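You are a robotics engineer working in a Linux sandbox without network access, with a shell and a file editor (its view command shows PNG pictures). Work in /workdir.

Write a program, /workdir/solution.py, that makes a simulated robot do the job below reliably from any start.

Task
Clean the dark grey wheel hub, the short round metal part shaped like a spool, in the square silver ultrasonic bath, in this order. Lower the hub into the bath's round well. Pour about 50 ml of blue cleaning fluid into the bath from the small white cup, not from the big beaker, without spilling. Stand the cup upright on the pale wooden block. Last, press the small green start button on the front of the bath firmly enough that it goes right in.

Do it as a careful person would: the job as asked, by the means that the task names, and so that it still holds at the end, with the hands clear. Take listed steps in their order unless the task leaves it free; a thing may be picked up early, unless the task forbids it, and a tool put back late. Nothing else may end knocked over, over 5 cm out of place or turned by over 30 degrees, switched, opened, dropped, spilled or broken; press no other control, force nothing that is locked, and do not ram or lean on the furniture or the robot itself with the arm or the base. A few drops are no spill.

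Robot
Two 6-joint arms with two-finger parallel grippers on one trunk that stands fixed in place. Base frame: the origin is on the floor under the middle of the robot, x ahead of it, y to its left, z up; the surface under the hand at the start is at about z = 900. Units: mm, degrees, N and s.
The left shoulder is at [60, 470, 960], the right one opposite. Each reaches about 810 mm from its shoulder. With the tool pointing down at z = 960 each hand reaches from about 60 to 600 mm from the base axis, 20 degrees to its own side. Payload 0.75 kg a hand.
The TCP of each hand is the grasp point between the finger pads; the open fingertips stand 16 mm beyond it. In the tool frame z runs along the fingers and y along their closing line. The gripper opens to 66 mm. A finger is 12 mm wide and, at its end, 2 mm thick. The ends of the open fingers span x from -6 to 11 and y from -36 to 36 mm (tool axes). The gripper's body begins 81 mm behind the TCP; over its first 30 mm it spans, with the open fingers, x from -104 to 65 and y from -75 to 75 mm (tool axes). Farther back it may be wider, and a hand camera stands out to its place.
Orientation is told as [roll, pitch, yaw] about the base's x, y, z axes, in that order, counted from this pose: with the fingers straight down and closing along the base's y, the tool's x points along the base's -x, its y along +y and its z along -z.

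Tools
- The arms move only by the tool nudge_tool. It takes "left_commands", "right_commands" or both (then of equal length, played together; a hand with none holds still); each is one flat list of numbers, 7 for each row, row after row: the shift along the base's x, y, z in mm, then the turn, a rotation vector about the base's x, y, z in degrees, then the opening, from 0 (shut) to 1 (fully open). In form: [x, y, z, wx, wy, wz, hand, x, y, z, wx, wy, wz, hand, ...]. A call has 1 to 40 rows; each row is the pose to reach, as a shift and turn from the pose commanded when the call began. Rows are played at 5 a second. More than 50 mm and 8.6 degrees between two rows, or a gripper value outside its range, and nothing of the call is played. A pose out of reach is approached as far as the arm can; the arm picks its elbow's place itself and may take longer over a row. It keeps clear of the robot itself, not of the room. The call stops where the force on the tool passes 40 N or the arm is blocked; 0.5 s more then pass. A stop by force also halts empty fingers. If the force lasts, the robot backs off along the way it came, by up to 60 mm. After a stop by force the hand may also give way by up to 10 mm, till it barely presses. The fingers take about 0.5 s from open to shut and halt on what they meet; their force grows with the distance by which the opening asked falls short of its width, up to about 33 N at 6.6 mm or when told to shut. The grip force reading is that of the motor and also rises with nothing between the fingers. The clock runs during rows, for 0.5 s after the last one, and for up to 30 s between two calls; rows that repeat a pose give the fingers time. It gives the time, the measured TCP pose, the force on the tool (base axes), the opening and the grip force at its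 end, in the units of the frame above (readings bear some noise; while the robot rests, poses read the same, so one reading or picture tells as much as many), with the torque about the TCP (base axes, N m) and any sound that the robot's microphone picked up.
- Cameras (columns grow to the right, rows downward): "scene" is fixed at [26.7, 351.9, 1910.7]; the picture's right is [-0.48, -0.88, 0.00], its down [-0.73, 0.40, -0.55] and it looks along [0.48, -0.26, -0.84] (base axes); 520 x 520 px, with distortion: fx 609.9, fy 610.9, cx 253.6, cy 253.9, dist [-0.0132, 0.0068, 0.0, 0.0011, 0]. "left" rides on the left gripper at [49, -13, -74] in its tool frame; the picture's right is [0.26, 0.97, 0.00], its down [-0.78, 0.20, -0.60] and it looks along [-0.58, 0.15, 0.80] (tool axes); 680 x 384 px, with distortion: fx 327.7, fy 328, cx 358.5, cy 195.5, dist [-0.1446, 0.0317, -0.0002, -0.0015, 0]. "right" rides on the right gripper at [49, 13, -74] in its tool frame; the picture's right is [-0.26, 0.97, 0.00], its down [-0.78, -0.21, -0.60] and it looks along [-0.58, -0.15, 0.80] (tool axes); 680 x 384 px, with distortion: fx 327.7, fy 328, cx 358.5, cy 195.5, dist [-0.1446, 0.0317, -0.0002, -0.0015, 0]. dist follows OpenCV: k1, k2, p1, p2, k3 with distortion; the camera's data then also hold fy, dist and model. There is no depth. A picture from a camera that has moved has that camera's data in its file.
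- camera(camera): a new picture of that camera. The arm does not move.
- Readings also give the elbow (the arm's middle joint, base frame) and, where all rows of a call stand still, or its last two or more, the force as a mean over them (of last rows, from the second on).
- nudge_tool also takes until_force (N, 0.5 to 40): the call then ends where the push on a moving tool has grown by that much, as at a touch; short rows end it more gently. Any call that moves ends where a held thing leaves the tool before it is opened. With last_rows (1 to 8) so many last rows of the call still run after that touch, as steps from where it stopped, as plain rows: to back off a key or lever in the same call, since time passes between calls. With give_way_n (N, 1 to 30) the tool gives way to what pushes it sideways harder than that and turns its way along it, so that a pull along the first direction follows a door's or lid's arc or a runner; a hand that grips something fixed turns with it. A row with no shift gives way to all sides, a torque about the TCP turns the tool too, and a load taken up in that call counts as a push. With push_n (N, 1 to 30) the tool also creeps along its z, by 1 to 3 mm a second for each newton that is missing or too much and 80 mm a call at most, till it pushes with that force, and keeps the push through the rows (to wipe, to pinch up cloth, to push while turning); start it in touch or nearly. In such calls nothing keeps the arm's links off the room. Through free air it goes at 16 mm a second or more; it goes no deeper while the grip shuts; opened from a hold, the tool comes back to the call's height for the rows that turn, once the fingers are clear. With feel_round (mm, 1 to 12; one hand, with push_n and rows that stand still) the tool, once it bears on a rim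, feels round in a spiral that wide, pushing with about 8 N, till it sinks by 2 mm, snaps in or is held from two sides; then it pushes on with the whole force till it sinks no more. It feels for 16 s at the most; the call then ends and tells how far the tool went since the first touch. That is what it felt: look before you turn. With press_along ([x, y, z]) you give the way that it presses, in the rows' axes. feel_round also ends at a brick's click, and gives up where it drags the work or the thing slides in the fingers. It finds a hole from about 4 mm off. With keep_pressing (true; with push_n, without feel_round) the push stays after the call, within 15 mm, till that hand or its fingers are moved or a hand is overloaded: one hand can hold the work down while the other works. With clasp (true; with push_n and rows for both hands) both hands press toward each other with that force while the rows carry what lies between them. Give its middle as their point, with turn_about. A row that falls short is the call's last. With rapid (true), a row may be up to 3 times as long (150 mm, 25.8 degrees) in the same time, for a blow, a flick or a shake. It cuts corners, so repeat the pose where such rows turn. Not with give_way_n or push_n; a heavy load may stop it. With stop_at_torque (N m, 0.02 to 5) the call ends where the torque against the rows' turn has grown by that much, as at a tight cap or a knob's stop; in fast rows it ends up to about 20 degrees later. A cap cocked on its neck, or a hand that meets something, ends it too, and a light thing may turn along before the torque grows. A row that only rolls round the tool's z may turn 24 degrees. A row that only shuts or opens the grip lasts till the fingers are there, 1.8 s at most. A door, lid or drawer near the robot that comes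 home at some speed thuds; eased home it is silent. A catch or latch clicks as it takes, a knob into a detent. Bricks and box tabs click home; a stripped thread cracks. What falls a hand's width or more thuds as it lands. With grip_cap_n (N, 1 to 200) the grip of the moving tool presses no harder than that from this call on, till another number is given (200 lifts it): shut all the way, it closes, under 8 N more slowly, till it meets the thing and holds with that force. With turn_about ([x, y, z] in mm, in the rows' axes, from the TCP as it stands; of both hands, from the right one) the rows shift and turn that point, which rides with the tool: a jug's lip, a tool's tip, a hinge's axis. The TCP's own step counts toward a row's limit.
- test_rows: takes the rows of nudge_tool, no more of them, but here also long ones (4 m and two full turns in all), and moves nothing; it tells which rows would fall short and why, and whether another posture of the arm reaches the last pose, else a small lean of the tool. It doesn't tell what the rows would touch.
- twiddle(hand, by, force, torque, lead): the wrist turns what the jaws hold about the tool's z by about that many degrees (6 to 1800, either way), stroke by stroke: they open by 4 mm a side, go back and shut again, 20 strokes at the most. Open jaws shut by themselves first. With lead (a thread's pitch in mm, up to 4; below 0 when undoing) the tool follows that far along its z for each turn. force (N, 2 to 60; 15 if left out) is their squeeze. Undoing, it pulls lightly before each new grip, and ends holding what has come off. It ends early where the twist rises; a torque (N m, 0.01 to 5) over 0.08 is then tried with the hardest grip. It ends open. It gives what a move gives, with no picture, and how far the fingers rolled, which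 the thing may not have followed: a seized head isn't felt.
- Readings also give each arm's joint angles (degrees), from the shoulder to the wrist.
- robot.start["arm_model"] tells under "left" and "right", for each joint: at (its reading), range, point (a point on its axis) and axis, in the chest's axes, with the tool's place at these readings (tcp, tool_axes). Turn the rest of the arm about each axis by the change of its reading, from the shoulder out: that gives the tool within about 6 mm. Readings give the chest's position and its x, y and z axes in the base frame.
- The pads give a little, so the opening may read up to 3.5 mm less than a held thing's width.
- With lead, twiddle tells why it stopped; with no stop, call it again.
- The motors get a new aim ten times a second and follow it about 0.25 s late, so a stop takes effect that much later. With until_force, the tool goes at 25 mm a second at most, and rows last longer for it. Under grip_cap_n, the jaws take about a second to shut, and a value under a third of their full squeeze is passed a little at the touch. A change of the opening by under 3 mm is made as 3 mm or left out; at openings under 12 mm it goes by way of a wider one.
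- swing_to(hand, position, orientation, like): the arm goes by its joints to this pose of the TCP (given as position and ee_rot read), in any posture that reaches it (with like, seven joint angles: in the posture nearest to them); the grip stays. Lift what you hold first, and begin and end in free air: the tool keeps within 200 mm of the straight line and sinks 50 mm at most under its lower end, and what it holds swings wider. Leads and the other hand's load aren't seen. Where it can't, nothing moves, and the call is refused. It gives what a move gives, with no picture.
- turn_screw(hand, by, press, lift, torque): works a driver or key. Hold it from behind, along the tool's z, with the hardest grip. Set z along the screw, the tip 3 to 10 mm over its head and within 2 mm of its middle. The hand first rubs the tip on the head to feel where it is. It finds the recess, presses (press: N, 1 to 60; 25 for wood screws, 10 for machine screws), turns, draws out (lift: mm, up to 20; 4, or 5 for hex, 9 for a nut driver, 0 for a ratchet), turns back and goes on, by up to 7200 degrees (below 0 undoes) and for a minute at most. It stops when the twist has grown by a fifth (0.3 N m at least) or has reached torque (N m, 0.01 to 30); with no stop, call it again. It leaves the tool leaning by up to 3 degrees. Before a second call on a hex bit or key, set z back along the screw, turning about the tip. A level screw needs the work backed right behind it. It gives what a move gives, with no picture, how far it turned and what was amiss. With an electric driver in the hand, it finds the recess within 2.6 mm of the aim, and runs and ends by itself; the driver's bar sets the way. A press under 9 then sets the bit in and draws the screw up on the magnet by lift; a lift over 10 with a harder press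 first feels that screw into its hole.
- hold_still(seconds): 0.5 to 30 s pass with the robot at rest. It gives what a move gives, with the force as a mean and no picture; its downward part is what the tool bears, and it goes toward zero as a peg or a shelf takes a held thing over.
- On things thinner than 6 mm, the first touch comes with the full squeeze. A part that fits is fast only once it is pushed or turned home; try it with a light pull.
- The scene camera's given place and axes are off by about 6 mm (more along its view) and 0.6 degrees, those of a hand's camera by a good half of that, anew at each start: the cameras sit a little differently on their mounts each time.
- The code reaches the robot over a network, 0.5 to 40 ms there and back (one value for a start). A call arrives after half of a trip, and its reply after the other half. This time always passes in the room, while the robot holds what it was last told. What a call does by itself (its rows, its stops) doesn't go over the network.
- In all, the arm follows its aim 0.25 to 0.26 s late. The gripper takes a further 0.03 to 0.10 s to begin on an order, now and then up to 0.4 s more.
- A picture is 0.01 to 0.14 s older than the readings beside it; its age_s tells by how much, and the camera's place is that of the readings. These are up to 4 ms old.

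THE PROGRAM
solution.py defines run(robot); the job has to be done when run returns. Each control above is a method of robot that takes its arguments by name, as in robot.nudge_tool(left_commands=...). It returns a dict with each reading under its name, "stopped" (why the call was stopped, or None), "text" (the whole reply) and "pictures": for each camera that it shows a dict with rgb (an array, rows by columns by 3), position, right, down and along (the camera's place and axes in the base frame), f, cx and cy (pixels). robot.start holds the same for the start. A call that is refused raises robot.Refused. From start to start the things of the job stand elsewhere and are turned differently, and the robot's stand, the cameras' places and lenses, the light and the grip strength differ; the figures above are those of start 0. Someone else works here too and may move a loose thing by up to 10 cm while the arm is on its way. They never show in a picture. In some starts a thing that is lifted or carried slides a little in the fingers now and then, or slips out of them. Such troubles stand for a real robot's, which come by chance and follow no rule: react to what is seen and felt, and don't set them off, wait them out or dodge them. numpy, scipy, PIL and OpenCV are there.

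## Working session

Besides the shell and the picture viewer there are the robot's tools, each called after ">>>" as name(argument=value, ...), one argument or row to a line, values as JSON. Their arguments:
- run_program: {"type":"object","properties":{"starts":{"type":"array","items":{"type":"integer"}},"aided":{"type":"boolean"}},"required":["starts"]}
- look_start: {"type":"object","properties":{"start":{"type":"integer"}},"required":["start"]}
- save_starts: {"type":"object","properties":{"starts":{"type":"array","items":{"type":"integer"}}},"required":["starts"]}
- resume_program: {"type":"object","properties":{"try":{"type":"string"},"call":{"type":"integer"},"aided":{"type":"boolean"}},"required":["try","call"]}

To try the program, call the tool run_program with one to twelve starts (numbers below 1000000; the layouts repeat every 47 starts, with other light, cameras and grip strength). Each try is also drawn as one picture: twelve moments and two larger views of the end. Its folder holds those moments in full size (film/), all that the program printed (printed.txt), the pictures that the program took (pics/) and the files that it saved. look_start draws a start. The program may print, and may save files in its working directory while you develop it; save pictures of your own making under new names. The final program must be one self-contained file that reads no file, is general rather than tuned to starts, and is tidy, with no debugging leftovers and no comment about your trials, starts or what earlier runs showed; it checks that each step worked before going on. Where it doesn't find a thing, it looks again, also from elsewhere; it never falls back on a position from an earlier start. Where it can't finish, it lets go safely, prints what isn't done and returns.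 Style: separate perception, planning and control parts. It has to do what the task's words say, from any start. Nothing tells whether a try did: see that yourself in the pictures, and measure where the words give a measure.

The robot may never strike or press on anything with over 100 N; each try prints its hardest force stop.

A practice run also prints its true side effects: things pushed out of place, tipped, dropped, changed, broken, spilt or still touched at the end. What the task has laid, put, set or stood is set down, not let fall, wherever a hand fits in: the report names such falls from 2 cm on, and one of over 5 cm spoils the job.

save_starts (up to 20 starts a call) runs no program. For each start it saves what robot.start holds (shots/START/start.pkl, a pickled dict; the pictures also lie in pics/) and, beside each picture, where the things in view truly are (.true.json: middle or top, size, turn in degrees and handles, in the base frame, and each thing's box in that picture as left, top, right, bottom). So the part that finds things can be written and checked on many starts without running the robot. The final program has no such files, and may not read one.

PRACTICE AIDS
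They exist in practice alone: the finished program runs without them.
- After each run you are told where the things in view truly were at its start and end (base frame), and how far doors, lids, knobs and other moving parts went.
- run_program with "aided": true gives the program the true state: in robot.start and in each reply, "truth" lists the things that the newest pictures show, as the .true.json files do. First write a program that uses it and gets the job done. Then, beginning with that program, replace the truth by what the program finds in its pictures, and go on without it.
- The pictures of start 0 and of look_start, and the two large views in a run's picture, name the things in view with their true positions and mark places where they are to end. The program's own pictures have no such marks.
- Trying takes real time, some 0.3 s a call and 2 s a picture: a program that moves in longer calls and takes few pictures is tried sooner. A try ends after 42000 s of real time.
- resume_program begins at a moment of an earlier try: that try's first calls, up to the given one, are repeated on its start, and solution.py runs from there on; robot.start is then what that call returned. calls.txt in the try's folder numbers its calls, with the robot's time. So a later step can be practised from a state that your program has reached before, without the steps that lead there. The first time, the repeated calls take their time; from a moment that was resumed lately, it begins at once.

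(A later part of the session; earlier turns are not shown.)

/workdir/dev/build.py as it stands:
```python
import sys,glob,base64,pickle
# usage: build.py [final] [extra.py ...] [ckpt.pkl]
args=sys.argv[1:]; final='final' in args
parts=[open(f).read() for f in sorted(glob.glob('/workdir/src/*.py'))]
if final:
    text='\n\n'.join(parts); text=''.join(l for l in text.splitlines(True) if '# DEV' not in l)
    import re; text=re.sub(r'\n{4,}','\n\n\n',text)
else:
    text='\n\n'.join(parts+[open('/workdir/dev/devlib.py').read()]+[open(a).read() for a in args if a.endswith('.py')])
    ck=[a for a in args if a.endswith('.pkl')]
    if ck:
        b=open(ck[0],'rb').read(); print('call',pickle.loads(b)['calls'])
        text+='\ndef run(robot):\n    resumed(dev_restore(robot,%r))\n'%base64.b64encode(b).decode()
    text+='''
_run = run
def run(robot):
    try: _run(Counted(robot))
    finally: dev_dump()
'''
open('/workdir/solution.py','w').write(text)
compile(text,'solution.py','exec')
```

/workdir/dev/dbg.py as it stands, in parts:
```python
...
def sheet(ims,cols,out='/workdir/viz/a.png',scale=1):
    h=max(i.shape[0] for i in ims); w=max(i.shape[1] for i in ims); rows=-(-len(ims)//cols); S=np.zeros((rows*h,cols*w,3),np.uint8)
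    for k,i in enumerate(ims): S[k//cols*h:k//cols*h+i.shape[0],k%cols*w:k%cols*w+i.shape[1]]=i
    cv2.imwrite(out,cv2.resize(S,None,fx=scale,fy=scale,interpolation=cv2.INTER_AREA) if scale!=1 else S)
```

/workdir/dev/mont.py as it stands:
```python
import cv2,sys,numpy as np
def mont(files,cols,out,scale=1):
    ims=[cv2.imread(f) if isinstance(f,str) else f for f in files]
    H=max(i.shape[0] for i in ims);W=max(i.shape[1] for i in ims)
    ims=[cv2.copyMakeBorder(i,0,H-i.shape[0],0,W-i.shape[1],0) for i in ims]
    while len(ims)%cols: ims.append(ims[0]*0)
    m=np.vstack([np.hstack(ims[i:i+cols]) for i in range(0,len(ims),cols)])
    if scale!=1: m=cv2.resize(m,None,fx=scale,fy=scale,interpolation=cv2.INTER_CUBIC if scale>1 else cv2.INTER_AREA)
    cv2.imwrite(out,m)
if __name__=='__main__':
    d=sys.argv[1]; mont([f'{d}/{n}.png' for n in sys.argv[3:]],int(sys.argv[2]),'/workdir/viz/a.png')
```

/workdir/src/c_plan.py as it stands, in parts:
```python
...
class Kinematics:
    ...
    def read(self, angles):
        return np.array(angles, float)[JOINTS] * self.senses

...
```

>>> run_program(
  starts=[3002,3007,3012,3017,3022,3027,3032,3037,3042,3047],
)

```text
start 3002: the program ran to its end; ended at 127 s after 90 calls; force stops 0; side effects: none; picture: runs/044_start3002/film.png
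truly, at the start (base frame, mm): wheel hub with a proud bearing middle [328.0, 148.0, 922.0], turned -125.0 degrees; ultrasonic bath middle [674.0, 199.0, 970.0], turned -80.0 degrees; degreaser cup middle [494.0, 127.0, 935.0], turned -71.0 degrees; pine offcut middle [375.0, -6.0, 917.0], turned 156.0 degrees; ultrasonic bath start button middle [580.0, 116.0, 935.0], slid to -0.0 (shut 0.0, open 4.0); tarnished brass strip middle [329.0, -415.0, 906.0], turned 90.0 degrees; beaker of cleaning fluid middle [468.0, 430.0, 965.0], turned 90.0 degrees; oily rag middle [370.0, 344.0, 902.0], its own corners [[425.0, 317.0, 901.0], [423.0, 317.0, 903.0], [315.0, 319.0, 903.0], [316.0, 319.0, 901.0]], 72% lying open; greasy sprocket middle [360.0, -650.0, 901.0], turned 90.0 degrees; red charger lead middle [451.0, 615.0, 908.0]; red charger clip middle [488.0, 660.0, 946.0], turned 90.0 degrees; rusty steel bar middle [388.0, -200.0, 906.0], turned -90.0 degrees; hub bearing middle [328.0, 148.0, 950.0], slid to 0.0 (shut 0.0, open 9.0); black charger clip middle [488.0, 740.0, 946.0], turned 90.0 degrees; black charger lead middle [451.0, 785.0, 908.0]; car charger dial middle [647.0, 658.0, 975.0], turned to 0.0 degrees (shut 0.0, open 140.0)
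truly, at the end (base frame, mm): wheel hub with a proud bearing middle [691.0, 226.0, 996.0], turned -87.0 degrees; ultrasonic bath middle [674.0, 199.0, 970.0], turned -80.0 degrees; degreaser cup middle [375.0, -9.0, 969.0], turned -88.0 degrees; pine offcut middle [375.0, -6.0, 917.0], turned 156.0 degrees; ultrasonic bath start button middle [582.0, 116.0, 935.0], slid to -0.0 (shut 0.0, open 4.0); hub bearing middle [691.0, 226.0, 1024.0], slid to 0.0 (shut 0.0, open 9.0); tarnished brass strip middle [329.0, -415.0, 906.0], turned 90.0 degrees; rusty steel bar middle [388.0, -200.0, 906.0], turned -90.0 degrees; oily rag middle [370.0, 344.0, 902.0], its own corners [[425.0, 317.0, 901.0], [423.0, 317.0, 903.0], [315.0, 319.0, 903.0], [316.0, 319.0, 901.0]], 72% lying open; beaker of cleaning fluid middle [468.0, 430.0, 965.0], turned 90.0 degrees; bench polisher switch middle [615.0, -200.0, 934.0], turned to -14.0 degrees (shut -14.0, open 14.0); wire wheel and mop middle [688.0, -200.0, 1030.0], turned to 0.0 degrees (shut 0.0, open 360.0); ultrasonic bath cord middle [852.0, 211.0, 938.0]; ultrasonic bath plug middle [887.0, 200.0, 1080.0], turned -90.0 degrees; speaker strip middle [813.0, 159.0, 1315.0], turned -97.0 degrees; speaker strips drawer middle [817.0, 148.0, 1323.0], slid to 0.0 (shut 0.0, open 115.0)
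truly, parts that move: ultrasonic bath start button slides from 0 (shut) to 4 (open) mm: -0 at the start, -0 to 4 on the way, -0 at the end; hub bearing slides from 0 (shut) to 9 (open) mm: 0 at the start, 0 to 0 on the way, 0 at the end; car charger dial turns from 0 (shut) to 140 (open) degrees: 0 at the start, 0 to 0 on the way, 0 at the end; earth strips drawer slides from 0 (shut) to 115 (open) mm: 0 at the start, 0 to 0 on the way, 0 at the end; bell strips drawer slides from 0 (shut) to 115 (open) mm: 0 at the start, 0 to 0 on the way, 0 at the end; speaker strips drawer slides from 0 (shut) to 115 (open) mm: 0 at the start, 0 to 0 on the way, 0 at the end; speaker relays drawer slides from 0 (shut) to 115 (open) mm: 0 at the start, 0 to 0 on the way, 0 at the end; bench polisher switch turns from -14 (shut) to 14 (open) degrees: -14 at the start, -14 to -14 on the way, -14 at the end
Done: hub in the well, 52 ml poured, cup on the block, start button pressed.

start 3007: the program ran to its end; ended at 156 s after 115 calls; force stops 0; side effects: none; picture: runs/044_start3007/film.png
truly, at the start (base frame, mm): wheel hub with a proud bearing middle [266.0, -3.0, 922.0], turned 79.0 degrees; ultrasonic bath middle [612.0, -110.0, 970.0], turned -110.0 degrees; degreaser cup middle [409.0, 2.0, 935.0], turned -55.0 degrees; pine offcut middle [418.0, -153.0, 917.0], turned -86.0 degrees; ultrasonic bath start button middle [490.0, -135.0, 935.0], slid to -0.0 (shut 0.0, open 4.0); black charger clip middle [438.0, 490.0, 946.0], turned 90.0 degrees; rusty steel bar middle [338.0, -450.0, 906.0], turned -90.0 degrees; red charger clip middle [438.0, 410.0, 946.0], turned 90.0 degrees; black charger lead middle [401.0, 535.0, 908.0]; red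 charger lead middle [401.0, 365.0, 908.0]; tarnished brass strip middle [279.0, -665.0, 906.0], turned 90.0 degrees; bench polisher switch middle [565.0, -450.0, 934.0], turned to -14.0 degrees (shut -14.0, open 14.0); car charger dial middle [597.0, 408.0, 975.0], turned to 0.0 degrees (shut 0.0, open 140.0); wire wheel and mop middle [638.0, -450.0, 1030.0], turned to 0.0 degrees (shut 0.0, open 360.0); beaker of cleaning fluid middle [418.0, 180.0, 965.0], turned 90.0 degrees; car battery charger middle [678.0, 450.0, 983.0], turned -90.0 degrees
truly, at the end (base frame, mm): wheel hub with a proud bearing middle [591.0, -80.0, 996.0], turned 60.0 degrees; ultrasonic bath middle [612.0, -110.0, 970.0], turned -110.0 degrees; degreaser cup middle [432.0, -187.0, 969.0], turned -36.0 degrees; pine offcut middle [419.0, -153.0, 917.0], turned -86.0 degrees; ultrasonic bath start button middle [490.0, -135.0, 935.0], slid to -0.0 (shut 0.0, open 4.0); hub bearing middle [591.0, -80.0, 1024.0], slid to 0.0 (shut 0.0, open 9.0); red charger clip middle [438.0, 410.0, 946.0], turned 90.0 degrees; red charger lead middle [401.0, 365.0, 908.0]; oily rag middle [320.0, 94.0, 902.0], its own corners [[375.0, 67.0, 901.0], [373.0, 67.0, 903.0], [265.0, 69.0, 903.0], [266.0, 69.0, 901.0]], 72% lying open; black charger clip middle [438.0, 490.0, 946.0], turned 90.0 degrees; beaker of cleaning fluid middle [418.0, 180.0, 965.0], turned 90.0 degrees; black charger lead middle [401.0, 535.0, 908.0]; car charger dial middle [597.0, 408.0, 975.0], turned to 0.0 degrees (shut 0.0, open 140.0); ultrasonic bath cord middle [789.0, -107.0, 946.0]; bench polisher switch middle [565.0, -450.0, 934.0], turned to -14.0 degrees (shut -14.0, open 14.0); rusty steel bar middle [338.0, -450.0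, 906.0], turned -90.0 degrees
truly, parts that move: ultrasonic bath start button slides from 0 (shut) to 4 (open) mm: -0 at the start, -0 to 4 on the way, -0 at the end; bench polisher switch turns from -14 (shut) to 14 (open) degrees: -14 at the start, -14 to -14 on the way, -14 at the end; car charger dial turns from 0 (shut) to 140 (open) degrees: 0 at the start, 0 to 0 on the way, 0 at the end; wire wheel and mop turns from 0 (shut) to 360 (open) degrees: 0 at the start, 0 to 0 on the way, 0 at the end; hub bearing slides from 0 (shut) to 9 (open) mm: 0 at the start, 0 to 0 on the way, 0 at the end; speaker strips drawer slides from 0 (shut) to 115 (open) mm: 0 at the start, 0 to 0 on the way, 0 at the end; earth strips drawer slides from 0 (shut) to 115 (open) mm: 0 at the start, 0 to 0 on the way, 0 at the end; lamp strips drawer slides from 0 (shut) to 115 (open) mm: 0 at the start, 0 to 0 on the way, 0 at the end
Done: hub in the well, 50 ml poured, cup on the block, start button pressed.

start 3012: the program ran to its end; ended at 261 s after 190 calls; force stops 0; side effects: none; picture: runs/044_start3012/film.png
truly, at the start (base frame, mm): wheel hub with a proud bearing middle [272.0, 101.0, 922.0], turned 65.0 degrees; ultrasonic bath middle [616.0, 150.0, 970.0], turned -90.0 degrees; degreaser cup middle [461.0, -15.0, 935.0], turned -42.0 degrees; pine offcut middle [476.0, -155.0, 917.0], turned 36.0 degrees; ultrasonic bath start button middle [510.0, 85.0, 935.0], slid to -0.0 (shut 0.0, open 4.0); tarnished brass strip middle [279.0, -515.0, 906.0], turned 90.0 degrees; red charger clip middle [438.0, 560.0, 946.0], turned 90.0 degrees; beaker of cleaning fluid middle [418.0, 330.0, 965.0], turned 90.0 degrees; red charger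 lead middle [401.0, 515.0, 908.0]; black charger clip middle [438.0, 640.0, 946.0], turned 90.0 degrees; rusty steel bar middle [338.0, -300.0, 906.0], turned -90.0 degrees; oily rag middle [320.0, 244.0, 902.0], its own corners [[375.0, 217.0, 901.0], [373.0, 217.0, 903.0], [265.0, 219.0, 903.0], [266.0, 219.0, 901.0]], 72% lying open; black charger lead middle [401.0, 685.0, 908.0]; car charger dial middle [597.0, 558.0, 975.0], turned to 0.0 degrees (shut 0.0, open 140.0); greasy sprocket middle [310.0, -750.0, 901.0], turned 90.0 degrees; wire wheel and mop middle [638.0, -300.0, 1030.0], turned to 0.0 degrees (shut 0.0, open 360.0)
truly, at the end (base frame, mm): wheel hub with a proud bearing middle [598.0, 118.0, 996.0], turned 113.0 degrees; ultrasonic bath middle [617.0, 150.0, 970.0], turned -90.0 degrees; degreaser cup middle [476.0, -152.0, 969.0], turned -65.0 degrees; pine offcut middle [476.0, -155.0, 917.0], turned 36.0 degrees; ultrasonic bath start button middle [511.0, 84.0, 935.0], slid to -0.0 (shut 0.0, open 4.0); hub bearing middle [598.0, 118.0, 1024.0], slid to 0.0 (shut 0.0, open 9.0); oily rag middle [320.0, 244.0, 902.0], its own corners [[375.0, 217.0, 901.0], [373.0, 217.0, 903.0], [265.0, 219.0, 903.0], [266.0, 219.0, 901.0]], 72% lying open; beaker of cleaning fluid middle [418.0, 330.0, 965.0], turned 90.0 degrees; rusty steel bar middle [338.0, -300.0, 906.0], turned -90.0 degrees; wire wheel and mop middle [638.0, -300.0, 1030.0], turned to 0.0 degrees (shut 0.0, open 360.0); bench polisher switch middle [565.0, -300.0, 934.0], turned to -14.0 degrees (shut -14.0, open 14.0); ultrasonic bath cord middle [798.0, 124.0, 938.0]; ultrasonic bath plug middle [837.0, 100.0, 1080.0], turned -90.0 degrees; speaker strips drawer middle [767.0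, 48.0, 1323.0], slid to 0.0 (shut 0.0, open 115.0); earth strips drawer middle [767.0, 162.0, 1323.0], slid to 0.0 (shut 0.0, open 115.0)
truly, parts that move: ultrasonic bath start button slides from 0 (shut) to 4 (open) mm: -0 at the start, -0 to 3.7 on the way, -0 at the end; car charger dial turns from 0 (shut) to 140 (open) degrees: 0 at the start, 0 to 0 on the way, 0 at the end; wire wheel and mop turns from 0 (shut) to 360 (open) degrees: 0 at the start, 0 to 0 on the way, 0 at the end; hub bearing slides from 0 (shut) to 9 (open) mm: 0 at the start, 0 to 0 on the way, 0 at the end; bell strips drawer slides from 0 (shut) to 115 (open) mm: 0 at the start, 0 to 0 on the way, 0 at the end; earth strips drawer slides from 0 (shut) to 115 (open) mm: 0 at the start, 0 to 0 on the way, 0 at the end; bench polisher switch turns from -14 (shut) to 14 (open) degrees: -14 at the start, -14 to -14 on the way, -14 at the end; speaker strips drawer slides from 0 (shut) to 115 (open) mm: 0 at the start, 0 to 0 on the way, 0 at the end
Setback: stopped in row 4 (left hand): the held thing left the tool; the commanded pose is now the measured one
Setback: the hub has slipped out
Done: hub in the well, 50 ml poured, cup on the block, start button pressed.

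start 3017: the program ran to its end; ended at 121 s after 81 calls; force stops 0; side effects: none; picture: runs/044_start3017/film.png
truly, at the start (base frame, mm): wheel hub with a proud bearing middle [307.0, 212.0, 922.0], turned 171.0 degrees; ultrasonic bath middle [649.0, 183.0, 970.0], turned -88.0 degrees; degreaser cup middle [460.0, 129.0, 935.0], turned 167.0 degrees; pine offcut middle [272.0, 50.0, 917.0], turned -59.0 degrees; ultrasonic bath start button middle [544.0, 115.0, 935.0], slid to -0.0 (shut 0.0, open 4.0); beaker of cleaning fluid middle [418.0, 380.0, 965.0], turned 90.0 degrees; tarnished brass strip middle [279.0, -465.0, 906.0], turned 90.0 degrees; red charger lead middle [401.0, 565.0, 908.0]; red charger clip middle [438.0, 610.0, 946.0], turned 90.0 degrees; oily rag middle [320.0, 294.0, 902.0], its own corners [[375.0, 267.0, 901.0], [373.0, 267.0, 903.0], [265.0, 269.0, 903.0], [266.0, 269.0, 901.0]], 72% lying open; hub bearing middle [307.0, 212.0, 950.0], slid to 0.0 (shut 0.0, open 9.0); black charger clip middle [438.0, 690.0, 946.0], turned 90.0 degrees; greasy sprocket middle [310.0, -700.0, 901.0], turned 90.0 degrees; rusty steel bar middle [338.0, -250.0, 906.0], turned -90.0 degrees; car charger dial middle [597.0, 608.0, 975.0], turned to 0.0 degrees (shut 0.0, open 140.0); black charger lead middle [401.0, 735.0, 908.0]
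truly, at the end (base frame, mm): wheel hub with a proud bearing middle [666.0, 219.0, 996.0], turned 179.0 degrees; ultrasonic bath middle [650.0, 183.0, 970.0], turned -88.0 degrees; degreaser cup middle [277.0, 48.0, 969.0], turned 145.0 degrees; pine offcut middle [272.0, 50.0, 917.0], turned -58.0 degrees; ultrasonic bath start button middle [546.0, 114.0, 935.0], slid to -0.0 (shut 0.0, open 4.0); hub bearing middle [666.0, 219.0, 1024.0], slid to 0.0 (shut 0.0, open 9.0); oily rag middle [320.0, 294.0, 902.0], its own corners [[375.0, 267.0, 901.0], [373.0, 267.0, 903.0], [265.0, 269.0, 903.0], [266.0, 269.0, 901.0]], 72% lying open; beaker of cleaning fluid middle [418.0, 380.0, 965.0], turned 90.0 degrees; tarnished brass strip middle [279.0, -465.0, 906.0], turned 90.0 degrees; rusty steel bar middle [338.0, -250.0, 906.0], turned -90.0 degrees; ultrasonic bath plug middle [837.0, 150.0, 1080.0], turned -90.0 degrees; ultrasonic bath cord middle [819.0, 166.0, 938.0]; bench polisher switch middle [565.0, -250.0, 934.0], turned to -14.0 degrees (shut -14.0, open 14.0); wire wheel and mop middle [638.0, -250.0, 1030.0], turned to 0.0 degrees (shut 0.0, open 360.0); speaker strips drawer middle [767.0, 98.0, 1323.0], slid to 0.0 (shut 0.0, open 115.0); earth strip middle [760.0, 226.0, 1315.0], turned -95.0 degrees
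truly, parts that move: ultrasonic bath start button slides from 0 (shut) to 4 (open) mm: -0 at the start, -0 to 4 on the way, -0 at the end; hub bearing slides from 0 (shut) to 9 (open) mm: 0 at the start, 0 to 0 on the way, 0 at the end; car charger dial turns from 0 (shut) to 140 (open) degrees: 0 at the start, 0 to 0 on the way, 0 at the end; bench polisher switch turns from -14 (shut) to 14 (open) degrees: -14 at the start, -14 to -14 on the way, -14 at the end; wire wheel and mop turns from 0 (shut) to 360 (open) degrees: 0 at the start, 0 to 0 on the way, 0 at the end; earth strips drawer slides from 0 (shut) to 115 (open) mm: 0 at the start, 0 to 0 on the way, 0 at the end; bell strips drawer slides from 0 (shut) to 115 (open) mm: 0 at the start, 0 to 0 on the way, 0 at the end; speaker strips drawer slides from 0 (shut) to 115 (open) mm: 0 at the start, 0 to 0 on the way, 0 at the end
Done: hub in the well, 47 ml poured, cup on the block, start button pressed.

start 3022: the program ran to its end; ended at 109 s after 82 calls; force stops 0; side effects: none; picture: runs/044_start3022/film.png
truly, at the start (base frame, mm): wheel hub with a proud bearing middle [302.0, 170.0, 922.0], turned -161.0 degrees; ultrasonic bath middle [557.0, 145.0, 970.0], turned -83.0 degrees; degreaser cup middle [263.0, 33.0, 935.0], turned 132.0 degrees; pine offcut middle [450.0, -93.0, 917.0], turned -173.0 degrees; ultrasonic bath start button middle [459.0, 67.0, 935.0], slid to -0.0 (shut 0.0, open 4.0); tarnished brass strip middle [279.0, -515.0, 906.0], turned 90.0 degrees; red charger clip middle [438.0, 560.0, 946.0], turned 90.0 degrees; beaker of cleaning fluid middle [418.0, 330.0, 965.0], turned 90.0 degrees; red charger lead middle [401.0, 515.0, 908.0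]; black charger clip middle [438.0, 640.0, 946.0], turned 90.0 degrees; rusty steel bar middle [338.0, -300.0, 906.0], turned -90.0 degrees; oily rag middle [320.0, 244.0, 902.0], its own corners [[375.0, 217.0, 901.0], [373.0, 217.0, 903.0], [265.0, 219.0, 903.0], [266.0, 219.0, 901.0]], 72% lying open; black charger lead middle [401.0, 685.0, 908.0]; car charger dial middle [597.0, 558.0, 975.0], turned to 0.0 degrees (shut 0.0, open 140.0); hub bearing middle [302.0, 170.0, 950.0], slid to 0.0 (shut 0.0, open 9.0); greasy sprocket middle [310.0, -750.0, 901.0], turned 90.0 degrees
truly, at the end (base frame, mm): wheel hub with a proud bearing middle [536.0, 108.0, 996.0], turned -161.0 degrees; ultrasonic bath middle [557.0, 145.0, 970.0], turned -83.0 degrees; degreaser cup middle [448.0, -95.0, 969.0], turned 134.0 degrees; pine offcut middle [450.0, -93.0, 917.0], turned -173.0 degrees; ultrasonic bath start button middle [459.0, 67.0, 935.0], slid to -0.0 (shut 0.0, open 4.0); hub bearing middle [536.0, 108.0, 1024.0], slid to 0.0 (shut 0.0, open 9.0); oily rag middle [320.0, 244.0, 902.0], its own corners [[375.0, 217.0, 901.0], [373.0, 217.0, 903.0], [265.0, 219.0, 903.0], [266.0, 219.0, 901.0]], 72% lying open; rusty steel bar middle [338.0, -300.0, 906.0], turned -90.0 degrees; beaker of cleaning fluid middle [418.0, 330.0, 965.0], turned 90.0 degrees; tarnished brass strip middle [279.0, -515.0, 906.0], turned 90.0 degrees; bench polisher switch middle [565.0, -300.0, 934.0], turned to -14.0 degrees (shut -14.0, open 14.0); wire wheel and mop middle [638.0, -300.0, 1030.0], turned to 0.0 degrees (shut 0.0, open 360.0); ultrasonic bath cord middle [761.0, 131.0, 940.0]; ultrasonic bath plug middle [837.0, 100.0, 1080.0], turned -90.0 degrees
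truly, parts that move: ultrasonic bath start button slides from 0 (shut) to 4 (open) mm: -0 at the start, -0 to 3.9 on the way, -0 at the end; car charger dial turns from 0 (shut) to 140 (open) degrees: 0 at the start, 0 to 0 on the way, 0 at the end; hub bearing slides from 0 (shut) to 9 (open) mm: 0 at the start, 0 to 0 on the way, 0 at the end; bench polisher switch turns from -14 (shut) to 14 (open) degrees: -14 at the start, -14 to -14 on the way, -14 at the end; wire wheel and mop turns from 0 (shut) to 360 (open) degrees: 0 at the start, 0 to 0 on the way, 0 at the end; earth strips drawer slides from 0 (shut) to 115 (open) mm: 0 at the start, 0 to 0 on the way, 0 at the end; speaker strips drawer slides from 0 (shut) to 115 (open) mm: 0 at the start, 0 to 0 on the way, 0 at the end; speaker relays drawer slides from 0 (shut) to 115 (open) mm: 0 at the start, 0 to 0 on the way, 0 at the end
Done: hub in the well, 51 ml poured, cup on the block, start button pressed.

start 3027: the program ran to its end; ended at 173 s after 133 calls; force stops 0; side effects: none; picture: runs/044_start3027/film.png
truly, at the start (base frame, mm): wheel hub with a proud bearing middle [290.0, 211.0, 922.0], turned -87.0 degrees; ultrasonic bath middle [640.0, 77.0, 970.0], turned -95.0 degrees; degreaser cup middle [339.0, 86.0, 935.0], turned -109.0 degrees; pine offcut middle [399.0, -33.0, 917.0], turned 170.0 degrees; ultrasonic bath start button middle [528.0, 21.0, 935.0], slid to -0.0 (shut 0.0, open 4.0); beaker of cleaning fluid middle [418.0, 380.0, 965.0], turned 90.0 degrees; tarnished brass strip middle [279.0, -465.0, 906.0], turned 90.0 degrees; red charger lead middle [401.0, 565.0, 908.0]; red charger clip middle [438.0, 610.0, 946.0], turned 90.0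 degrees; oily rag middle [320.0, 294.0, 902.0], its own corners [[375.0, 267.0, 901.0], [373.0, 267.0, 903.0], [265.0, 269.0, 903.0], [266.0, 269.0, 901.0]], 72% lying open; hub bearing middle [290.0, 211.0, 950.0], slid to 0.0 (shut 0.0, open 9.0); rusty steel bar middle [338.0, -250.0, 906.0], turned -90.0 degrees; greasy sprocket middle [310.0, -700.0, 901.0], turned 90.0 degrees; car charger dial middle [597.0, 608.0, 975.0], turned to 0.0 degrees (shut 0.0, open 140.0); black charger lead middle [401.0, 735.0, 908.0]; bench polisher switch middle [565.0, -250.0, 934.0], turned to -14.0 degrees (shut -14.0, open 14.0)
truly, at the end (base frame, mm): wheel hub with a proud bearing middle [606.0, 71.0, 996.0], turned -58.0 degrees; ultrasonic bath middle [641.0, 77.0, 970.0], turned -94.0 degrees; degreaser cup middle [401.0, -40.0, 969.0], turned -99.0 degrees; pine offcut middle [399.0, -33.0, 917.0], turned 170.0 degrees; ultrasonic bath start button middle [530.0, 20.0, 935.0], slid to -0.0 (shut 0.0, open 4.0); hub bearing middle [606.0, 71.0, 1024.0], slid to 0.0 (shut 0.0, open 9.0); tarnished brass strip middle [279.0, -465.0, 906.0], turned 90.0 degrees; rusty steel bar middle [338.0, -250.0, 906.0], turned -90.0 degrees; bench polisher switch middle [565.0, -250.0, 934.0], turned to -14.0 degrees (shut -14.0, open 14.0); wire wheel and mop middle [638.0, -250.0, 1030.0], turned to 0.0 degrees (shut 0.0, open 360.0); oily rag middle [320.0, 294.0, 902.0], its own corners [[375.0, 267.0, 901.0], [373.0, 267.0, 903.0], [265.0, 269.0, 903.0], [266.0, 269.0, 901.0]], 72% lying open; ultrasonic bath cord middle [807.0, 103.0, 946.0]; beaker of cleaning fluid middle [418.0, 380.0, 965.0], turned 90.0 degrees; ultrasonic bath plug middle [837.0, 150.0, 1080.0],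 turned -90.0 degrees; greasy sprocket middle [310.0, -700.0, 901.0], turned 90.0 degrees; speaker strips drawer middle [767.0, 98.0, 1323.0], slid to 0.0 (shut 0.0, open 115.0)
truly, parts that move: ultrasonic bath start button slides from 0 (shut) to 4 (open) mm: -0 at the start, -0 to 4 on the way, -0 at the end; hub bearing slides from 0 (shut) to 9 (open) mm: 0 at the start, 0 to 0 on the way, 0 at the end; car charger dial turns from 0 (shut) to 140 (open) degrees: 0 at the start, 0 to 0 on the way, 0 at the end; bench polisher switch turns from -14 (shut) to 14 (open) degrees: -14 at the start, -14 to -14 on the way, -14 at the end; wire wheel and mop turns from 0 (shut) to 360 (open) degrees: 0 at the start, 0 to 0 on the way, 0 at the end; earth strips drawer slides from 0 (shut) to 115 (open) mm: 0 at the start, 0 to 0 on the way, 0 at the end; speaker strips drawer slides from 0 (shut) to 115 (open) mm: 0 at the start, 0 to 0 on the way, 0 at the end; bell strips drawer slides from 0 (shut) to 115 (open) mm: 0 at the start, 0 to 0 on the way, 0 at the end
Setback: the hub sits badly in the fingers
Done: hub in the well, 45 ml poured, cup on the block, start button pressed.

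start 3032: the program ran to its end; ended at 229 s after 143 calls; force stops 0; side effects: degreaser cup tipped; spilled 65 ml or g; spilled 15 ml, which were soaked up; something was spilt; picture: runs/044_start3032/film.png
truly, at the start (base frame, mm): wheel hub with a proud bearing middle [286.0, 90.0, 922.0], turned 144.0 degrees; ultrasonic bath middle [674.0, 178.0, 970.0], turned -84.0 degrees; degreaser cup middle [468.0, 121.0, 935.0], turned -147.0 degrees; pine offcut middle [260.0, -116.0, 917.0], turned 94.0 degrees; ultrasonic bath start button middle [575.0, 102.0, 935.0], slid to -0.0 (shut 0.0, open 4.0); beaker of cleaning fluid middle [418.0, 380.0, 965.0], turned 90.0 degrees; tarnished brass strip middle [279.0, -465.0, 906.0], turned 90.0 degrees; red charger lead middle [401.0, 565.0, 908.0]; red charger clip middle [438.0, 610.0, 946.0], turned 90.0 degrees; oily rag middle [320.0, 294.0, 902.0], its own corners [[375.0, 267.0, 901.0], [373.0, 267.0, 903.0], [265.0, 269.0, 903.0], [266.0, 269.0, 901.0]], 72% lying open; black charger clip middle [438.0, 690.0, 946.0], turned 90.0 degrees; rusty steel bar middle [338.0, -250.0, 906.0], turned -90.0 degrees; greasy sprocket middle [310.0, -700.0, 901.0], turned 90.0 degrees; car charger dial middle [597.0, 608.0, 975.0], turned to 0.0 degrees (shut 0.0, open 140.0); black charger lead middle [401.0, 735.0, 908.0]; bench polisher switch middle [565.0, -250.0, 934.0], turned to -14.0 degrees (shut -14.0, open 14.0)
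truly, at the end (base frame, mm): wheel hub with a proud bearing middle [647.0, 157.0, 996.0], turned 175.0 degrees; ultrasonic bath middle [675.0, 177.0, 970.0], turned -84.0 degrees; degreaser cup middle [436.0, 128.0, 931.0], turned -119.0 degrees; pine offcut middle [260.0, -116.0, 917.0], turned 94.0 degrees; ultrasonic bath start button middle [576.0, 102.0, 935.0], slid to -0.0 (shut 0.0, open 4.0); oily rag middle [320.0, 294.0, 902.0], its own corners [[375.0, 267.0, 901.0], [373.0, 267.0, 903.0], [265.0, 269.0, 902.0], [266.0, 269.0, 901.0]], 72% lying open; beaker of cleaning fluid middle [418.0, 380.0, 965.0], turned 90.0 degrees; rusty steel bar middle [338.0, -250.0, 906.0], turned -90.0 degrees; red charger lead middle [401.0, 565.0, 908.0]; bench polisher switch middle [565.0, -250.0, 934.0], turned to -14.0 degrees (shut -14.0, open 14.0); wire wheel and mop middle [638.0, -250.0, 1030.0], turned to 0.0 degrees (shut 0.0, open 360.0); red charger clip middle [438.0, 610.0, 946.0], turned 90.0 degrees; hub bearing middle [647.0, 157.0, 1024.0], slid to 0.0 (shut 0.0, open 9.0)
truly, parts that move: ultrasonic bath start button slides from 0 (shut) to 4 (open) mm: -0 at the start, -0 to -0 on the way, -0 at the end; car charger dial turns from 0 (shut) to 140 (open) degrees: 0 at the start, 0 to 0 on the way, 0 at the end; bench polisher switch turns from -14 (shut) to 14 (open) degrees: -14 at the start, -14 to -14 on the way, -14 at the end; wire wheel and mop turns from 0 (shut) to 360 (open) degrees: 0 at the start, 0 to 0 on the way, 0 at the end; hub bearing slides from 0 (shut) to 9 (open) mm: 0 at the start, 0 to 0 on the way, 0 at the end; earth strips drawer slides from 0 (shut) to 115 (open) mm: 0 at the start, 0 to 0 on the way, 0 at the end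; bell strips drawer slides from 0 (shut) to 115 (open) mm: 0 at the start, 0 to 0 on the way, 0 at the end; speaker strips drawer slides from 0 (shut) to 115 (open) mm: 0 at the start, 0 to 0 on the way, 0 at the end
Setback: the cup has slid in the fingers
Setback: the cup is nowhere to be seen
Setback: the cup is nowhere to be seen
Setback: the cup is nowhere to be seen
Not done: pour the fluid; stand the cup on the block; press the start button

start 3037: the program ran to its end; ended at 118 s after 81 calls; force stops 0; side effects: none; picture: runs/044_start3037/film.png
truly, at the start (base frame, mm): wheel hub with a proud bearing middle [282.0, 113.0, 922.0], turned -37.0 degrees; ultrasonic bath middle [667.0, 299.0, 970.0], turned -91.0 degrees; degreaser cup middle [498.0, 37.0, 935.0], turned 32.0 degrees; pine offcut middle [283.0, -65.0, 917.0], turned 144.0 degrees; ultrasonic bath start button middle [560.0, 236.0, 935.0], slid to -0.0 (shut 0.0, open 4.0); beaker of cleaning fluid middle [418.0, 380.0, 965.0], turned 90.0 degrees; tarnished brass strip middle [279.0, -465.0, 906.0], turned 90.0 degrees; red charger lead middle [401.0, 565.0, 908.0]; red charger clip middle [438.0, 610.0, 946.0], turned 90.0 degrees; oily rag middle [320.0, 294.0, 902.0], its own corners [[375.0, 267.0, 901.0], [373.0, 267.0, 903.0], [265.0, 269.0, 903.0], [266.0, 269.0, 901.0]], 72% lying open; rusty steel bar middle [338.0, -250.0, 906.0], turned -90.0 degrees; greasy sprocket middle [310.0, -700.0, 901.0], turned 90.0 degrees; car charger dial middle [597.0, 608.0, 975.0], turned to 0.0 degrees (shut 0.0, open 140.0); black charger lead middle [401.0, 735.0, 908.0]; bench polisher switch middle [565.0, -250.0, 934.0], turned to -14.0 degrees (shut -14.0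, open 14.0); hub bearing middle [282.0, 113.0, 950.0], slid to 0.0 (shut 0.0, open 9.0)
truly, at the end (base frame, mm): wheel hub with a proud bearing middle [680.0, 333.0, 996.0], turned 33.0 degrees; ultrasonic bath middle [671.0, 299.0, 970.0], turned -90.0 degrees; degreaser cup middle [286.0, -66.0, 969.0], turned 11.0 degrees; pine offcut middle [283.0, -65.0, 917.0], turned 144.0 degrees; ultrasonic bath start button middle [565.0, 234.0, 935.0], slid to -0.0 (shut 0.0, open 4.0); beaker of cleaning fluid middle [418.0, 380.0, 965.0], turned 90.0 degrees; hub bearing middle [680.0, 333.0, 1024.0], slid to 0.0 (shut 0.0, open 9.0); oily rag middle [320.0, 294.0, 902.0], its own corners [[375.0, 267.0, 901.0], [373.0, 267.0, 903.0], [265.0, 269.0, 903.0], [266.0, 269.0, 901.0]], 72% lying open; rusty steel bar middle [338.0, -250.0, 906.0], turned -90.0 degrees; tarnished brass strip middle [279.0, -465.0, 906.0], turned 90.0 degrees; ultrasonic bath cord middle [818.0, 212.0, 944.0]; ultrasonic bath plug middle [837.0, 150.0, 1080.0], turned -90.0 degrees; red charger lead middle [401.0, 565.0, 908.0]; earth strips drawer middle [767.0, 213.0, 1323.0], slid to 0.0 (shut 0.0, open 115.0); car charger dial middle [597.0, 608.0, 975.0], turned to 0.0 degrees (shut 0.0, open 140.0); red charger clip middle [438.0, 610.0, 946.0], turned 90.0 degrees
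truly, parts that move: ultrasonic bath start button slides from 0 (shut) to 4 (open) mm: -0 at the start, -0 to 4 on the way, -0 at the end; car charger dial turns from 0 (shut) to 140 (open) degrees: 0 at the start, 0 to 0 on the way, 0 at the end; bench polisher switch turns from -14 (shut) to 14 (open) degrees: -14 at the start, -14 to -14 on the way, -14 at the end; hub bearing slides from 0 (shut) to 9 (open) mm: 0 at the start, 0 to 0 on the way, 0 at the end; wire wheel and mop turns from 0 (shut) to 360 (open) degrees: 0 at the start, 0 to 0 on the way, 0 at the end; bell strips drawer slides from 0 (shut) to 115 (open) mm: 0 at the start, 0 to 0 on the way, 0 at the end; trailer strips drawer slides from 0 (shut) to 115 (open) mm: 0 at the start, 0 to 0 on the way, 0 at the end; earth strips drawer slides from 0 (shut) to 115 (open) mm: 0 at the start, 0 to 0 on the way, 0 at the end
Done: hub in the well, 52 ml poured, cup on the block, start button pressed.

start 3042: the program ran to its end; ended at 152 s after 105 calls; force stops 0; side effects: none; picture: runs/044_start3042/film.png
truly, at the start (base frame, mm): wheel hub with a proud bearing middle [270.0, 69.0, 922.0], turned 79.0 degrees; ultrasonic bath middle [714.0, 202.0, 970.0], turned -108.0 degrees; degreaser cup middle [404.0, 134.0, 935.0], turned -170.0 degrees; pine offcut middle [397.0, -95.0, 917.0], turned 62.0 degrees; ultrasonic bath start button middle [593.0, 173.0, 935.0], slid to -0.0 (shut 0.0, open 4.0); tarnished brass strip middle [279.0, -515.0, 906.0], turned 90.0 degrees; red charger clip middle [438.0, 560.0, 946.0], turned 90.0 degrees; beaker of cleaning fluid middle [418.0, 330.0, 965.0], turned 90.0 degrees; red charger lead middle [401.0, 515.0, 908.0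]; black charger clip middle [438.0, 640.0, 946.0], turned 90.0 degrees; rusty steel bar middle [338.0, -300.0, 906.0], turned -90.0 degrees; oily rag middle [320.0, 244.0, 902.0], its own corners [[375.0, 217.0, 901.0], [373.0, 217.0, 903.0], [265.0, 219.0, 903.0], [266.0, 219.0, 901.0]], 72% lying open; black charger lead middle [401.0, 685.0, 908.0]; car charger dial middle [597.0, 558.0, 975.0], turned to 0.0 degrees (shut 0.0, open 140.0); greasy sprocket middle [310.0, -750.0, 901.0], turned 90.0 degrees; bench polisher switch middle [565.0, -300.0, 934.0], turned to -14.0 degrees (shut -14.0, open 14.0)
truly, at the end (base frame, mm): wheel hub with a proud bearing middle [682.0, 192.0, 996.0], turned 158.0 degrees; ultrasonic bath middle [718.0, 200.0, 970.0], turned -107.0 degrees; degreaser cup middle [395.0, -98.0, 969.0], turned 168.0 degrees; pine offcut middle [397.0, -95.0, 917.0], turned 62.0 degrees; ultrasonic bath start button middle [598.0, 169.0, 935.0], slid to -0.0 (shut 0.0, open 4.0); hub bearing middle [682.0, 192.0, 1024.0], slid to 0.0 (shut 0.0, open 9.0); beaker of cleaning fluid middle [418.0, 330.0, 965.0], turned 90.0 degrees; oily rag middle [320.0, 244.0, 902.0], its own corners [[375.0, 217.0, 901.0], [373.0, 217.0, 903.0], [265.0, 219.0, 903.0], [266.0, 219.0, 901.0]], 72% lying open; rusty steel bar middle [338.0, -300.0, 906.0], turned -90.0 degrees; tarnished brass strip middle [279.0, -515.0, 906.0], turned 90.0 degrees; ultrasonic bath plug middle [837.0, 100.0, 1080.0], turned -90.0 degrees; ultrasonic bath cord middle [833.0, 140.0, 947.0]; bench polisher switch middle [565.0, -300.0, 934.0], turned to -14.0 degrees (shut -14.0, open 14.0); wire wheel and mop middle [638.0, -300.0, 1030.0], turned to 0.0 degrees (shut 0.0,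 open 360.0); earth strips drawer middle [767.0, 162.0, 1323.0], slid to 0.0 (shut 0.0, open 115.0); bell strips drawer middle [767.0, 278.0, 1323.0], slid to 0.0 (shut 0.0, open 115.0)
truly, parts that move: ultrasonic bath start button slides from 0 (shut) to 4 (open) mm: -0 at the start, -0 to 4 on the way, -0 at the end; car charger dial turns from 0 (shut) to 140 (open) degrees: 0 at the start, 0 to 0 on the way, 0 at the end; bench polisher switch turns from -14 (shut) to 14 (open) degrees: -14 at the start, -14 to -14 on the way, -14 at the end; wire wheel and mop turns from 0 (shut) to 360 (open) degrees: 0 at the start, 0 to 0 on the way, 0 at the end; bell strips drawer slides from 0 (shut) to 115 (open) mm: 0 at the start, 0 to 0 on the way, 0 at the end; earth strips drawer slides from 0 (shut) to 115 (open) mm: 0 at the start, 0 to 0 on the way, 0 at the end; earth relays drawer slides from 0 (shut) to 115 (open) mm: 0 at the start, 0 to 0 on the way, 0 at the end; hub bearing slides from 0 (shut) to 9 (open) mm: 0 at the start, 0 to 0 on the way, 0 at the end
Done: hub in the well, 51 ml poured, cup on the block, start button pressed.

start 3047: the program ran to its end; ended at 148 s after 113 calls; force stops 0; side effects: none; picture: runs/044_start3047/film.png
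truly, at the start (base frame, mm): wheel hub with a proud bearing middle [341.0, 195.0, 922.0], turned 145.0 degrees; ultrasonic bath middle [679.0, 258.0, 970.0], turned -88.0 degrees; degreaser cup middle [308.0, 80.0, 935.0], turned 164.0 degrees; pine offcut middle [478.0, -85.0, 917.0], turned -74.0 degrees; ultrasonic bath start button middle [575.0, 189.0, 935.0], slid to -0.0 (shut 0.0, open 4.0); tarnished brass strip middle [329.0, -465.0, 906.0], turned 90.0 degrees; beaker of cleaning fluid middle [468.0, 380.0, 965.0], turned 90.0 degrees; red charger lead middle [451.0, 565.0, 908.0]; red charger clip middle [488.0, 610.0, 946.0], turned 90.0 degrees; oily rag middle [370.0, 294.0, 902.0], its own corners [[425.0, 267.0, 901.0], [423.0, 267.0, 903.0], [315.0, 269.0, 903.0], [316.0, 269.0, 901.0]], 72% lying open; rusty steel bar middle [388.0, -250.0, 906.0], turned -90.0 degrees; greasy sprocket middle [360.0, -700.0, 901.0], turned 90.0 degrees; hub bearing middle [341.0, 195.0, 950.0], slid to 0.0 (shut 0.0, open 9.0); black charger clip middle [488.0, 690.0, 946.0], turned 90.0 degrees; black charger lead middle [451.0, 735.0, 908.0]; car charger dial middle [647.0, 608.0, 975.0], turned to 0.0 degrees (shut 0.0, open 140.0)
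truly, at the end (base frame, mm): wheel hub with a proud bearing middle [664.0, 226.0, 996.0], turned -155.0 degrees; ultrasonic bath middle [682.0, 258.0, 970.0], turned -87.0 degrees; degreaser cup middle [479.0, -85.0, 969.0], turned 165.0 degrees; pine offcut middle [478.0, -85.0, 917.0], turned -74.0 degrees; ultrasonic bath start button middle [579.0, 188.0, 935.0], slid to -0.0 (shut 0.0, open 4.0); hub bearing middle [664.0, 226.0, 1024.0], slid to 0.0 (shut 0.0, open 9.0); beaker of cleaning fluid middle [468.0, 380.0, 965.0], turned 90.0 degrees; oily rag middle [370.0, 294.0, 902.0], its own corners [[425.0, 267.0, 901.0], [423.0, 267.0, 903.0], [315.0, 269.0, 903.0], [316.0, 269.0, 901.0]], 72% lying open; tarnished brass strip middle [329.0, -465.0, 906.0], turned 90.0 degrees; rusty steel bar middle [388.0, -250.0, 906.0], turned -90.0 degrees; ultrasonic bath cord middle [858.0, 208.0, 940.0]; ultrasonic bath plug middle [887.0, 150.0, 1080.0], turned -90.0 degrees; bench polisher switch middle [615.0, -250.0, 934.0], turned to -14.0 degrees (shut -14.0, open 14.0); red charger lead middle [451.0, 565.0, 908.0]; wire wheel and mop middle [688.0, -250.0, 1030.0], turned to 0.0 degrees (shut 0.0, open 360.0); earth strips drawer middle [817.0, 213.0, 1323.0], slid to 0.0 (shut 0.0, open 115.0)
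truly, parts that move: ultrasonic bath start button slides from 0 (shut) to 4 (open) mm: -0 at the start, -0 to 4 on the way, -0 at the end; hub bearing slides from 0 (shut) to 9 (open) mm: 0 at the start, 0 to 0 on the way, 0 at the end; car charger dial turns from 0 (shut) to 140 (open) degrees: 0 at the start, 0 to 0 on the way, 0 at the end; bench polisher switch turns from -14 (shut) to 14 (open) degrees: -14 at the start, -14 to -14 on the way, -14 at the end; bell strips drawer slides from 0 (shut) to 115 (open) mm: 0 at the start, 0 to 0 on the way, 0 at the end; earth strips drawer slides from 0 (shut) to 115 (open) mm: 0 at the start, 0 to 0 on the way, 0 at the end; earth relays drawer slides from 0 (shut) to 115 (open) mm: 0 at the start, 0 to 0 on the way, 0 at the end; wire wheel and mop turns from 0 (shut) to 360 (open) degrees: 0 at the start, 0 to 0 on the way, 0 at the end
Done: hub in the well, 49 ml poured, cup on the block, start button pressed.
```

```bash
cd /workdir && ls runs/044_start3032/pics | grep png | tr '\n' ' '; echo; sed -n '62,100p' runs/044_start3032/calls.txt | cut -c1-140
```

```text
000_left.png 000_right.png 000_scene.png 002_scene.png 005_left.png 007_left.png 008_right.png 012_left.png 013_right.png 016_left.png 017_left.png 019_left.png 022_left.png 024_left.png 031_left.png 037_left.png 040_left.png 043_left.png 045_left.png 046_right.png 050_left.png 055_left.png 058_left.png 059_right.png 062_left.png 063_right.png 065_left.png 067_left.png 071_left.png 079_left.png 082_left.png 086_left.png 087_left.png 090_left.png 091_right.png 093_left.png 094_right.png 097_left.png 102_left.png 104_left.png 113_left.png 114_right.png 116_left.png 117_right.png 120_left.png 122_scene.png 124_left.png 126_left.png 129_left.png 132_left.png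 133_right.png 136_left.png 137_right.png 139_scene.png 141_left.png 143_left.png 145_left.png 149_left.png 150_right.png 152_left.png 153_right.png 156_scene.png 158_left.png 160_left.png 163_left.png 165_left.png 167_left.png 
62 90.4 s nudge_tool
63 91.4 s nudge_tool
64 92.3 s nudge_tool
65 93.2 s nudge_tool
66 93.3 s camera
67 94.8 s nudge_tool
68 95.8 s nudge_tool
69 95.8 s camera
70 98.3 s nudge_tool
71 99.7 s nudge_tool
72 99.7 s camera
73 99.8 s camera
74 108.6 s nudge_tool
75 108.6 s camera
76 108.7 s camera
77 113.4 s nudge_tool
78 113.4 s camera
79 113.7 s camera
80 117.8 s nudge_tool
81 117.9 s camera
82 124.5 s nudge_tool
83 125.4 s nudge_tool
84 126.3 s nudge_tool
85 126.4 s camera
86 127.5 s nudge_tool
87 127.5 s camera
88 129.3 s nudge_tool
89 130.5 s nudge_tool
90 131.6 s nudge_tool
91 132.9 s nudge_tool
92 135.3 s nudge_tool
93 140.1 s nudge_tool
94 140.1 s camera
95 140.1 s camera
96 145.4 s nudge_tool
97 145.5 s camera
98 145.5 s camera
99 148.8 s nudge_tool
100 148.8 s camera
```

```bash
cd /workdir && python3 - <<'E'
exec(open('/workdir/dev/dbg.py').read())
d='runs/044_start3032/pics/'
ims=[(255*(cv2.imread(d+n+'.png')/255)**.7).astype('uint8') for n in ('087_left','090_left','093_left','097_left','102_left','104_left')]
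sheet(ims,2,scale=0.8)
E
python3 dev/build.py
```

```text
(no output)
```

View /workdir/viz/a.png

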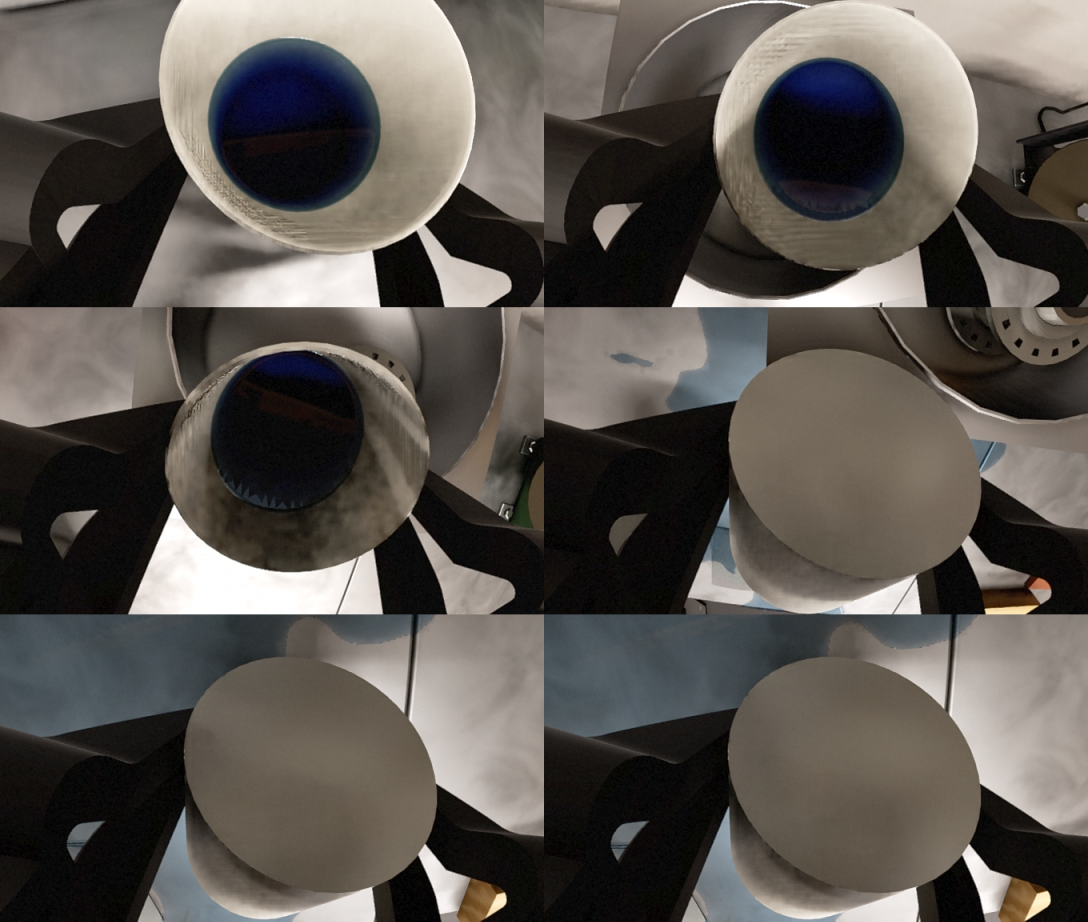

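>>> run_program(
  starts=[3032],
  aided=true,
)

```text
start 3032: the program ran to its end; ended at 230 s after 139 calls; force stops 0; side effects: degreaser cup tipped; spilled 65 ml or g; spilled 15 ml, which were soaked up; something was spilt; picture: runs/045_start3032/film.png
truly, at the start (base frame, mm): wheel hub with a proud bearing middle [286.0, 90.0, 922.0], turned 144.0 degrees; ultrasonic bath middle [674.0, 178.0, 970.0], turned -84.0 degrees; degreaser cup middle [468.0, 121.0, 935.0], turned -147.0 degrees; pine offcut middle [260.0, -116.0, 917.0], turned 94.0 degrees; ultrasonic bath start button middle [575.0, 102.0, 935.0], slid to -0.0 (shut 0.0, open 4.0); beaker of cleaning fluid middle [418.0, 380.0, 965.0], turned 90.0 degrees; tarnished brass strip middle [279.0, -465.0, 906.0], turned 90.0 degrees; red charger lead middle [401.0, 565.0, 908.0]; red charger clip middle [438.0, 610.0, 946.0], turned 90.0 degrees; oily rag middle [320.0, 294.0, 902.0], its own corners [[375.0, 267.0, 901.0], [373.0, 267.0, 903.0], [265.0, 269.0, 903.0], [266.0, 269.0, 901.0]], 72% lying open; black charger clip middle [438.0, 690.0, 946.0], turned 90.0 degrees; rusty steel bar middle [338.0, -250.0, 906.0], turned -90.0 degrees; greasy sprocket middle [310.0, -700.0, 901.0], turned 90.0 degrees; car charger dial middle [597.0, 608.0, 975.0], turned to 0.0 degrees (shut 0.0, open 140.0); black charger lead middle [401.0, 735.0, 908.0]; bench polisher switch middle [565.0, -250.0, 934.0], turned to -14.0 degrees (shut -14.0, open 14.0)
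truly, at the end (base frame, mm): wheel hub with a proud bearing middle [646.0, 160.0, 996.0], turned 174.0 degrees; ultrasonic bath middle [674.0, 177.0, 970.0], turned -84.0 degrees; degreaser cup middle [449.0, 131.0, 931.0], turned -113.0 degrees; pine offcut middle [260.0, -116.0, 917.0], turned 94.0 degrees; ultrasonic bath start button middle [576.0, 102.0, 935.0], slid to -0.0 (shut 0.0, open 4.0); oily rag middle [320.0, 294.0, 902.0], its own corners [[375.0, 267.0, 901.0], [373.0, 267.0, 903.0], [265.0, 269.0, 902.0], [266.0, 269.0, 901.0]], 72% lying open; beaker of cleaning fluid middle [418.0, 380.0, 965.0], turned 90.0 degrees; rusty steel bar middle [338.0, -250.0, 906.0], turned -90.0 degrees; red charger lead middle [401.0, 565.0, 908.0]; bench polisher switch middle [565.0, -250.0, 934.0], turned to -14.0 degrees (shut -14.0, open 14.0); wire wheel and mop middle [638.0, -250.0, 1030.0], turned to 0.0 degrees (shut 0.0, open 360.0); red charger clip middle [438.0, 610.0, 946.0], turned 90.0 degrees; hub bearing middle [646.0, 160.0, 1024.0], slid to 0.0 (shut 0.0, open 9.0)
truly, parts that move: ultrasonic bath start button slides from 0 (shut) to 4 (open) mm: -0 at the start, -0 to -0 on the way, -0 at the end; car charger dial turns from 0 (shut) to 140 (open) degrees: 0 at the start, 0 to 0 on the way, 0 at the end; bench polisher switch turns from -14 (shut) to 14 (open) degrees: -14 at the start, -14 to -14 on the way, -14 at the end; wire wheel and mop turns from 0 (shut) to 360 (open) degrees: 0 at the start, 0 to 0 on the way, 0 at the end; hub bearing slides from 0 (shut) to 9 (open) mm: 0 at the start, 0 to 0 on the way, 0 at the end; earth strips drawer slides from 0 (shut) to 115 (open) mm: 0 at the start, 0 to 0 on the way, 0 at the end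; bell strips drawer slides from 0 (shut) to 115 (open) mm: 0 at the start, 0 to 0 on the way, 0 at the end; speaker strips drawer slides from 0 (shut) to 115 (open) mm: 0 at the start, 0 to 0 on the way, 0 at the end
  closed on 29.2
SETBACK 117.0 the cup has slid in the fingers
SETBACK 166.5 the cup is nowhere to be seen
SETBACK 192.6 the cup is nowhere to be seen
SETBACK 228.2 the cup is nowhere to be seen
NOT DONE pour the fluid
```

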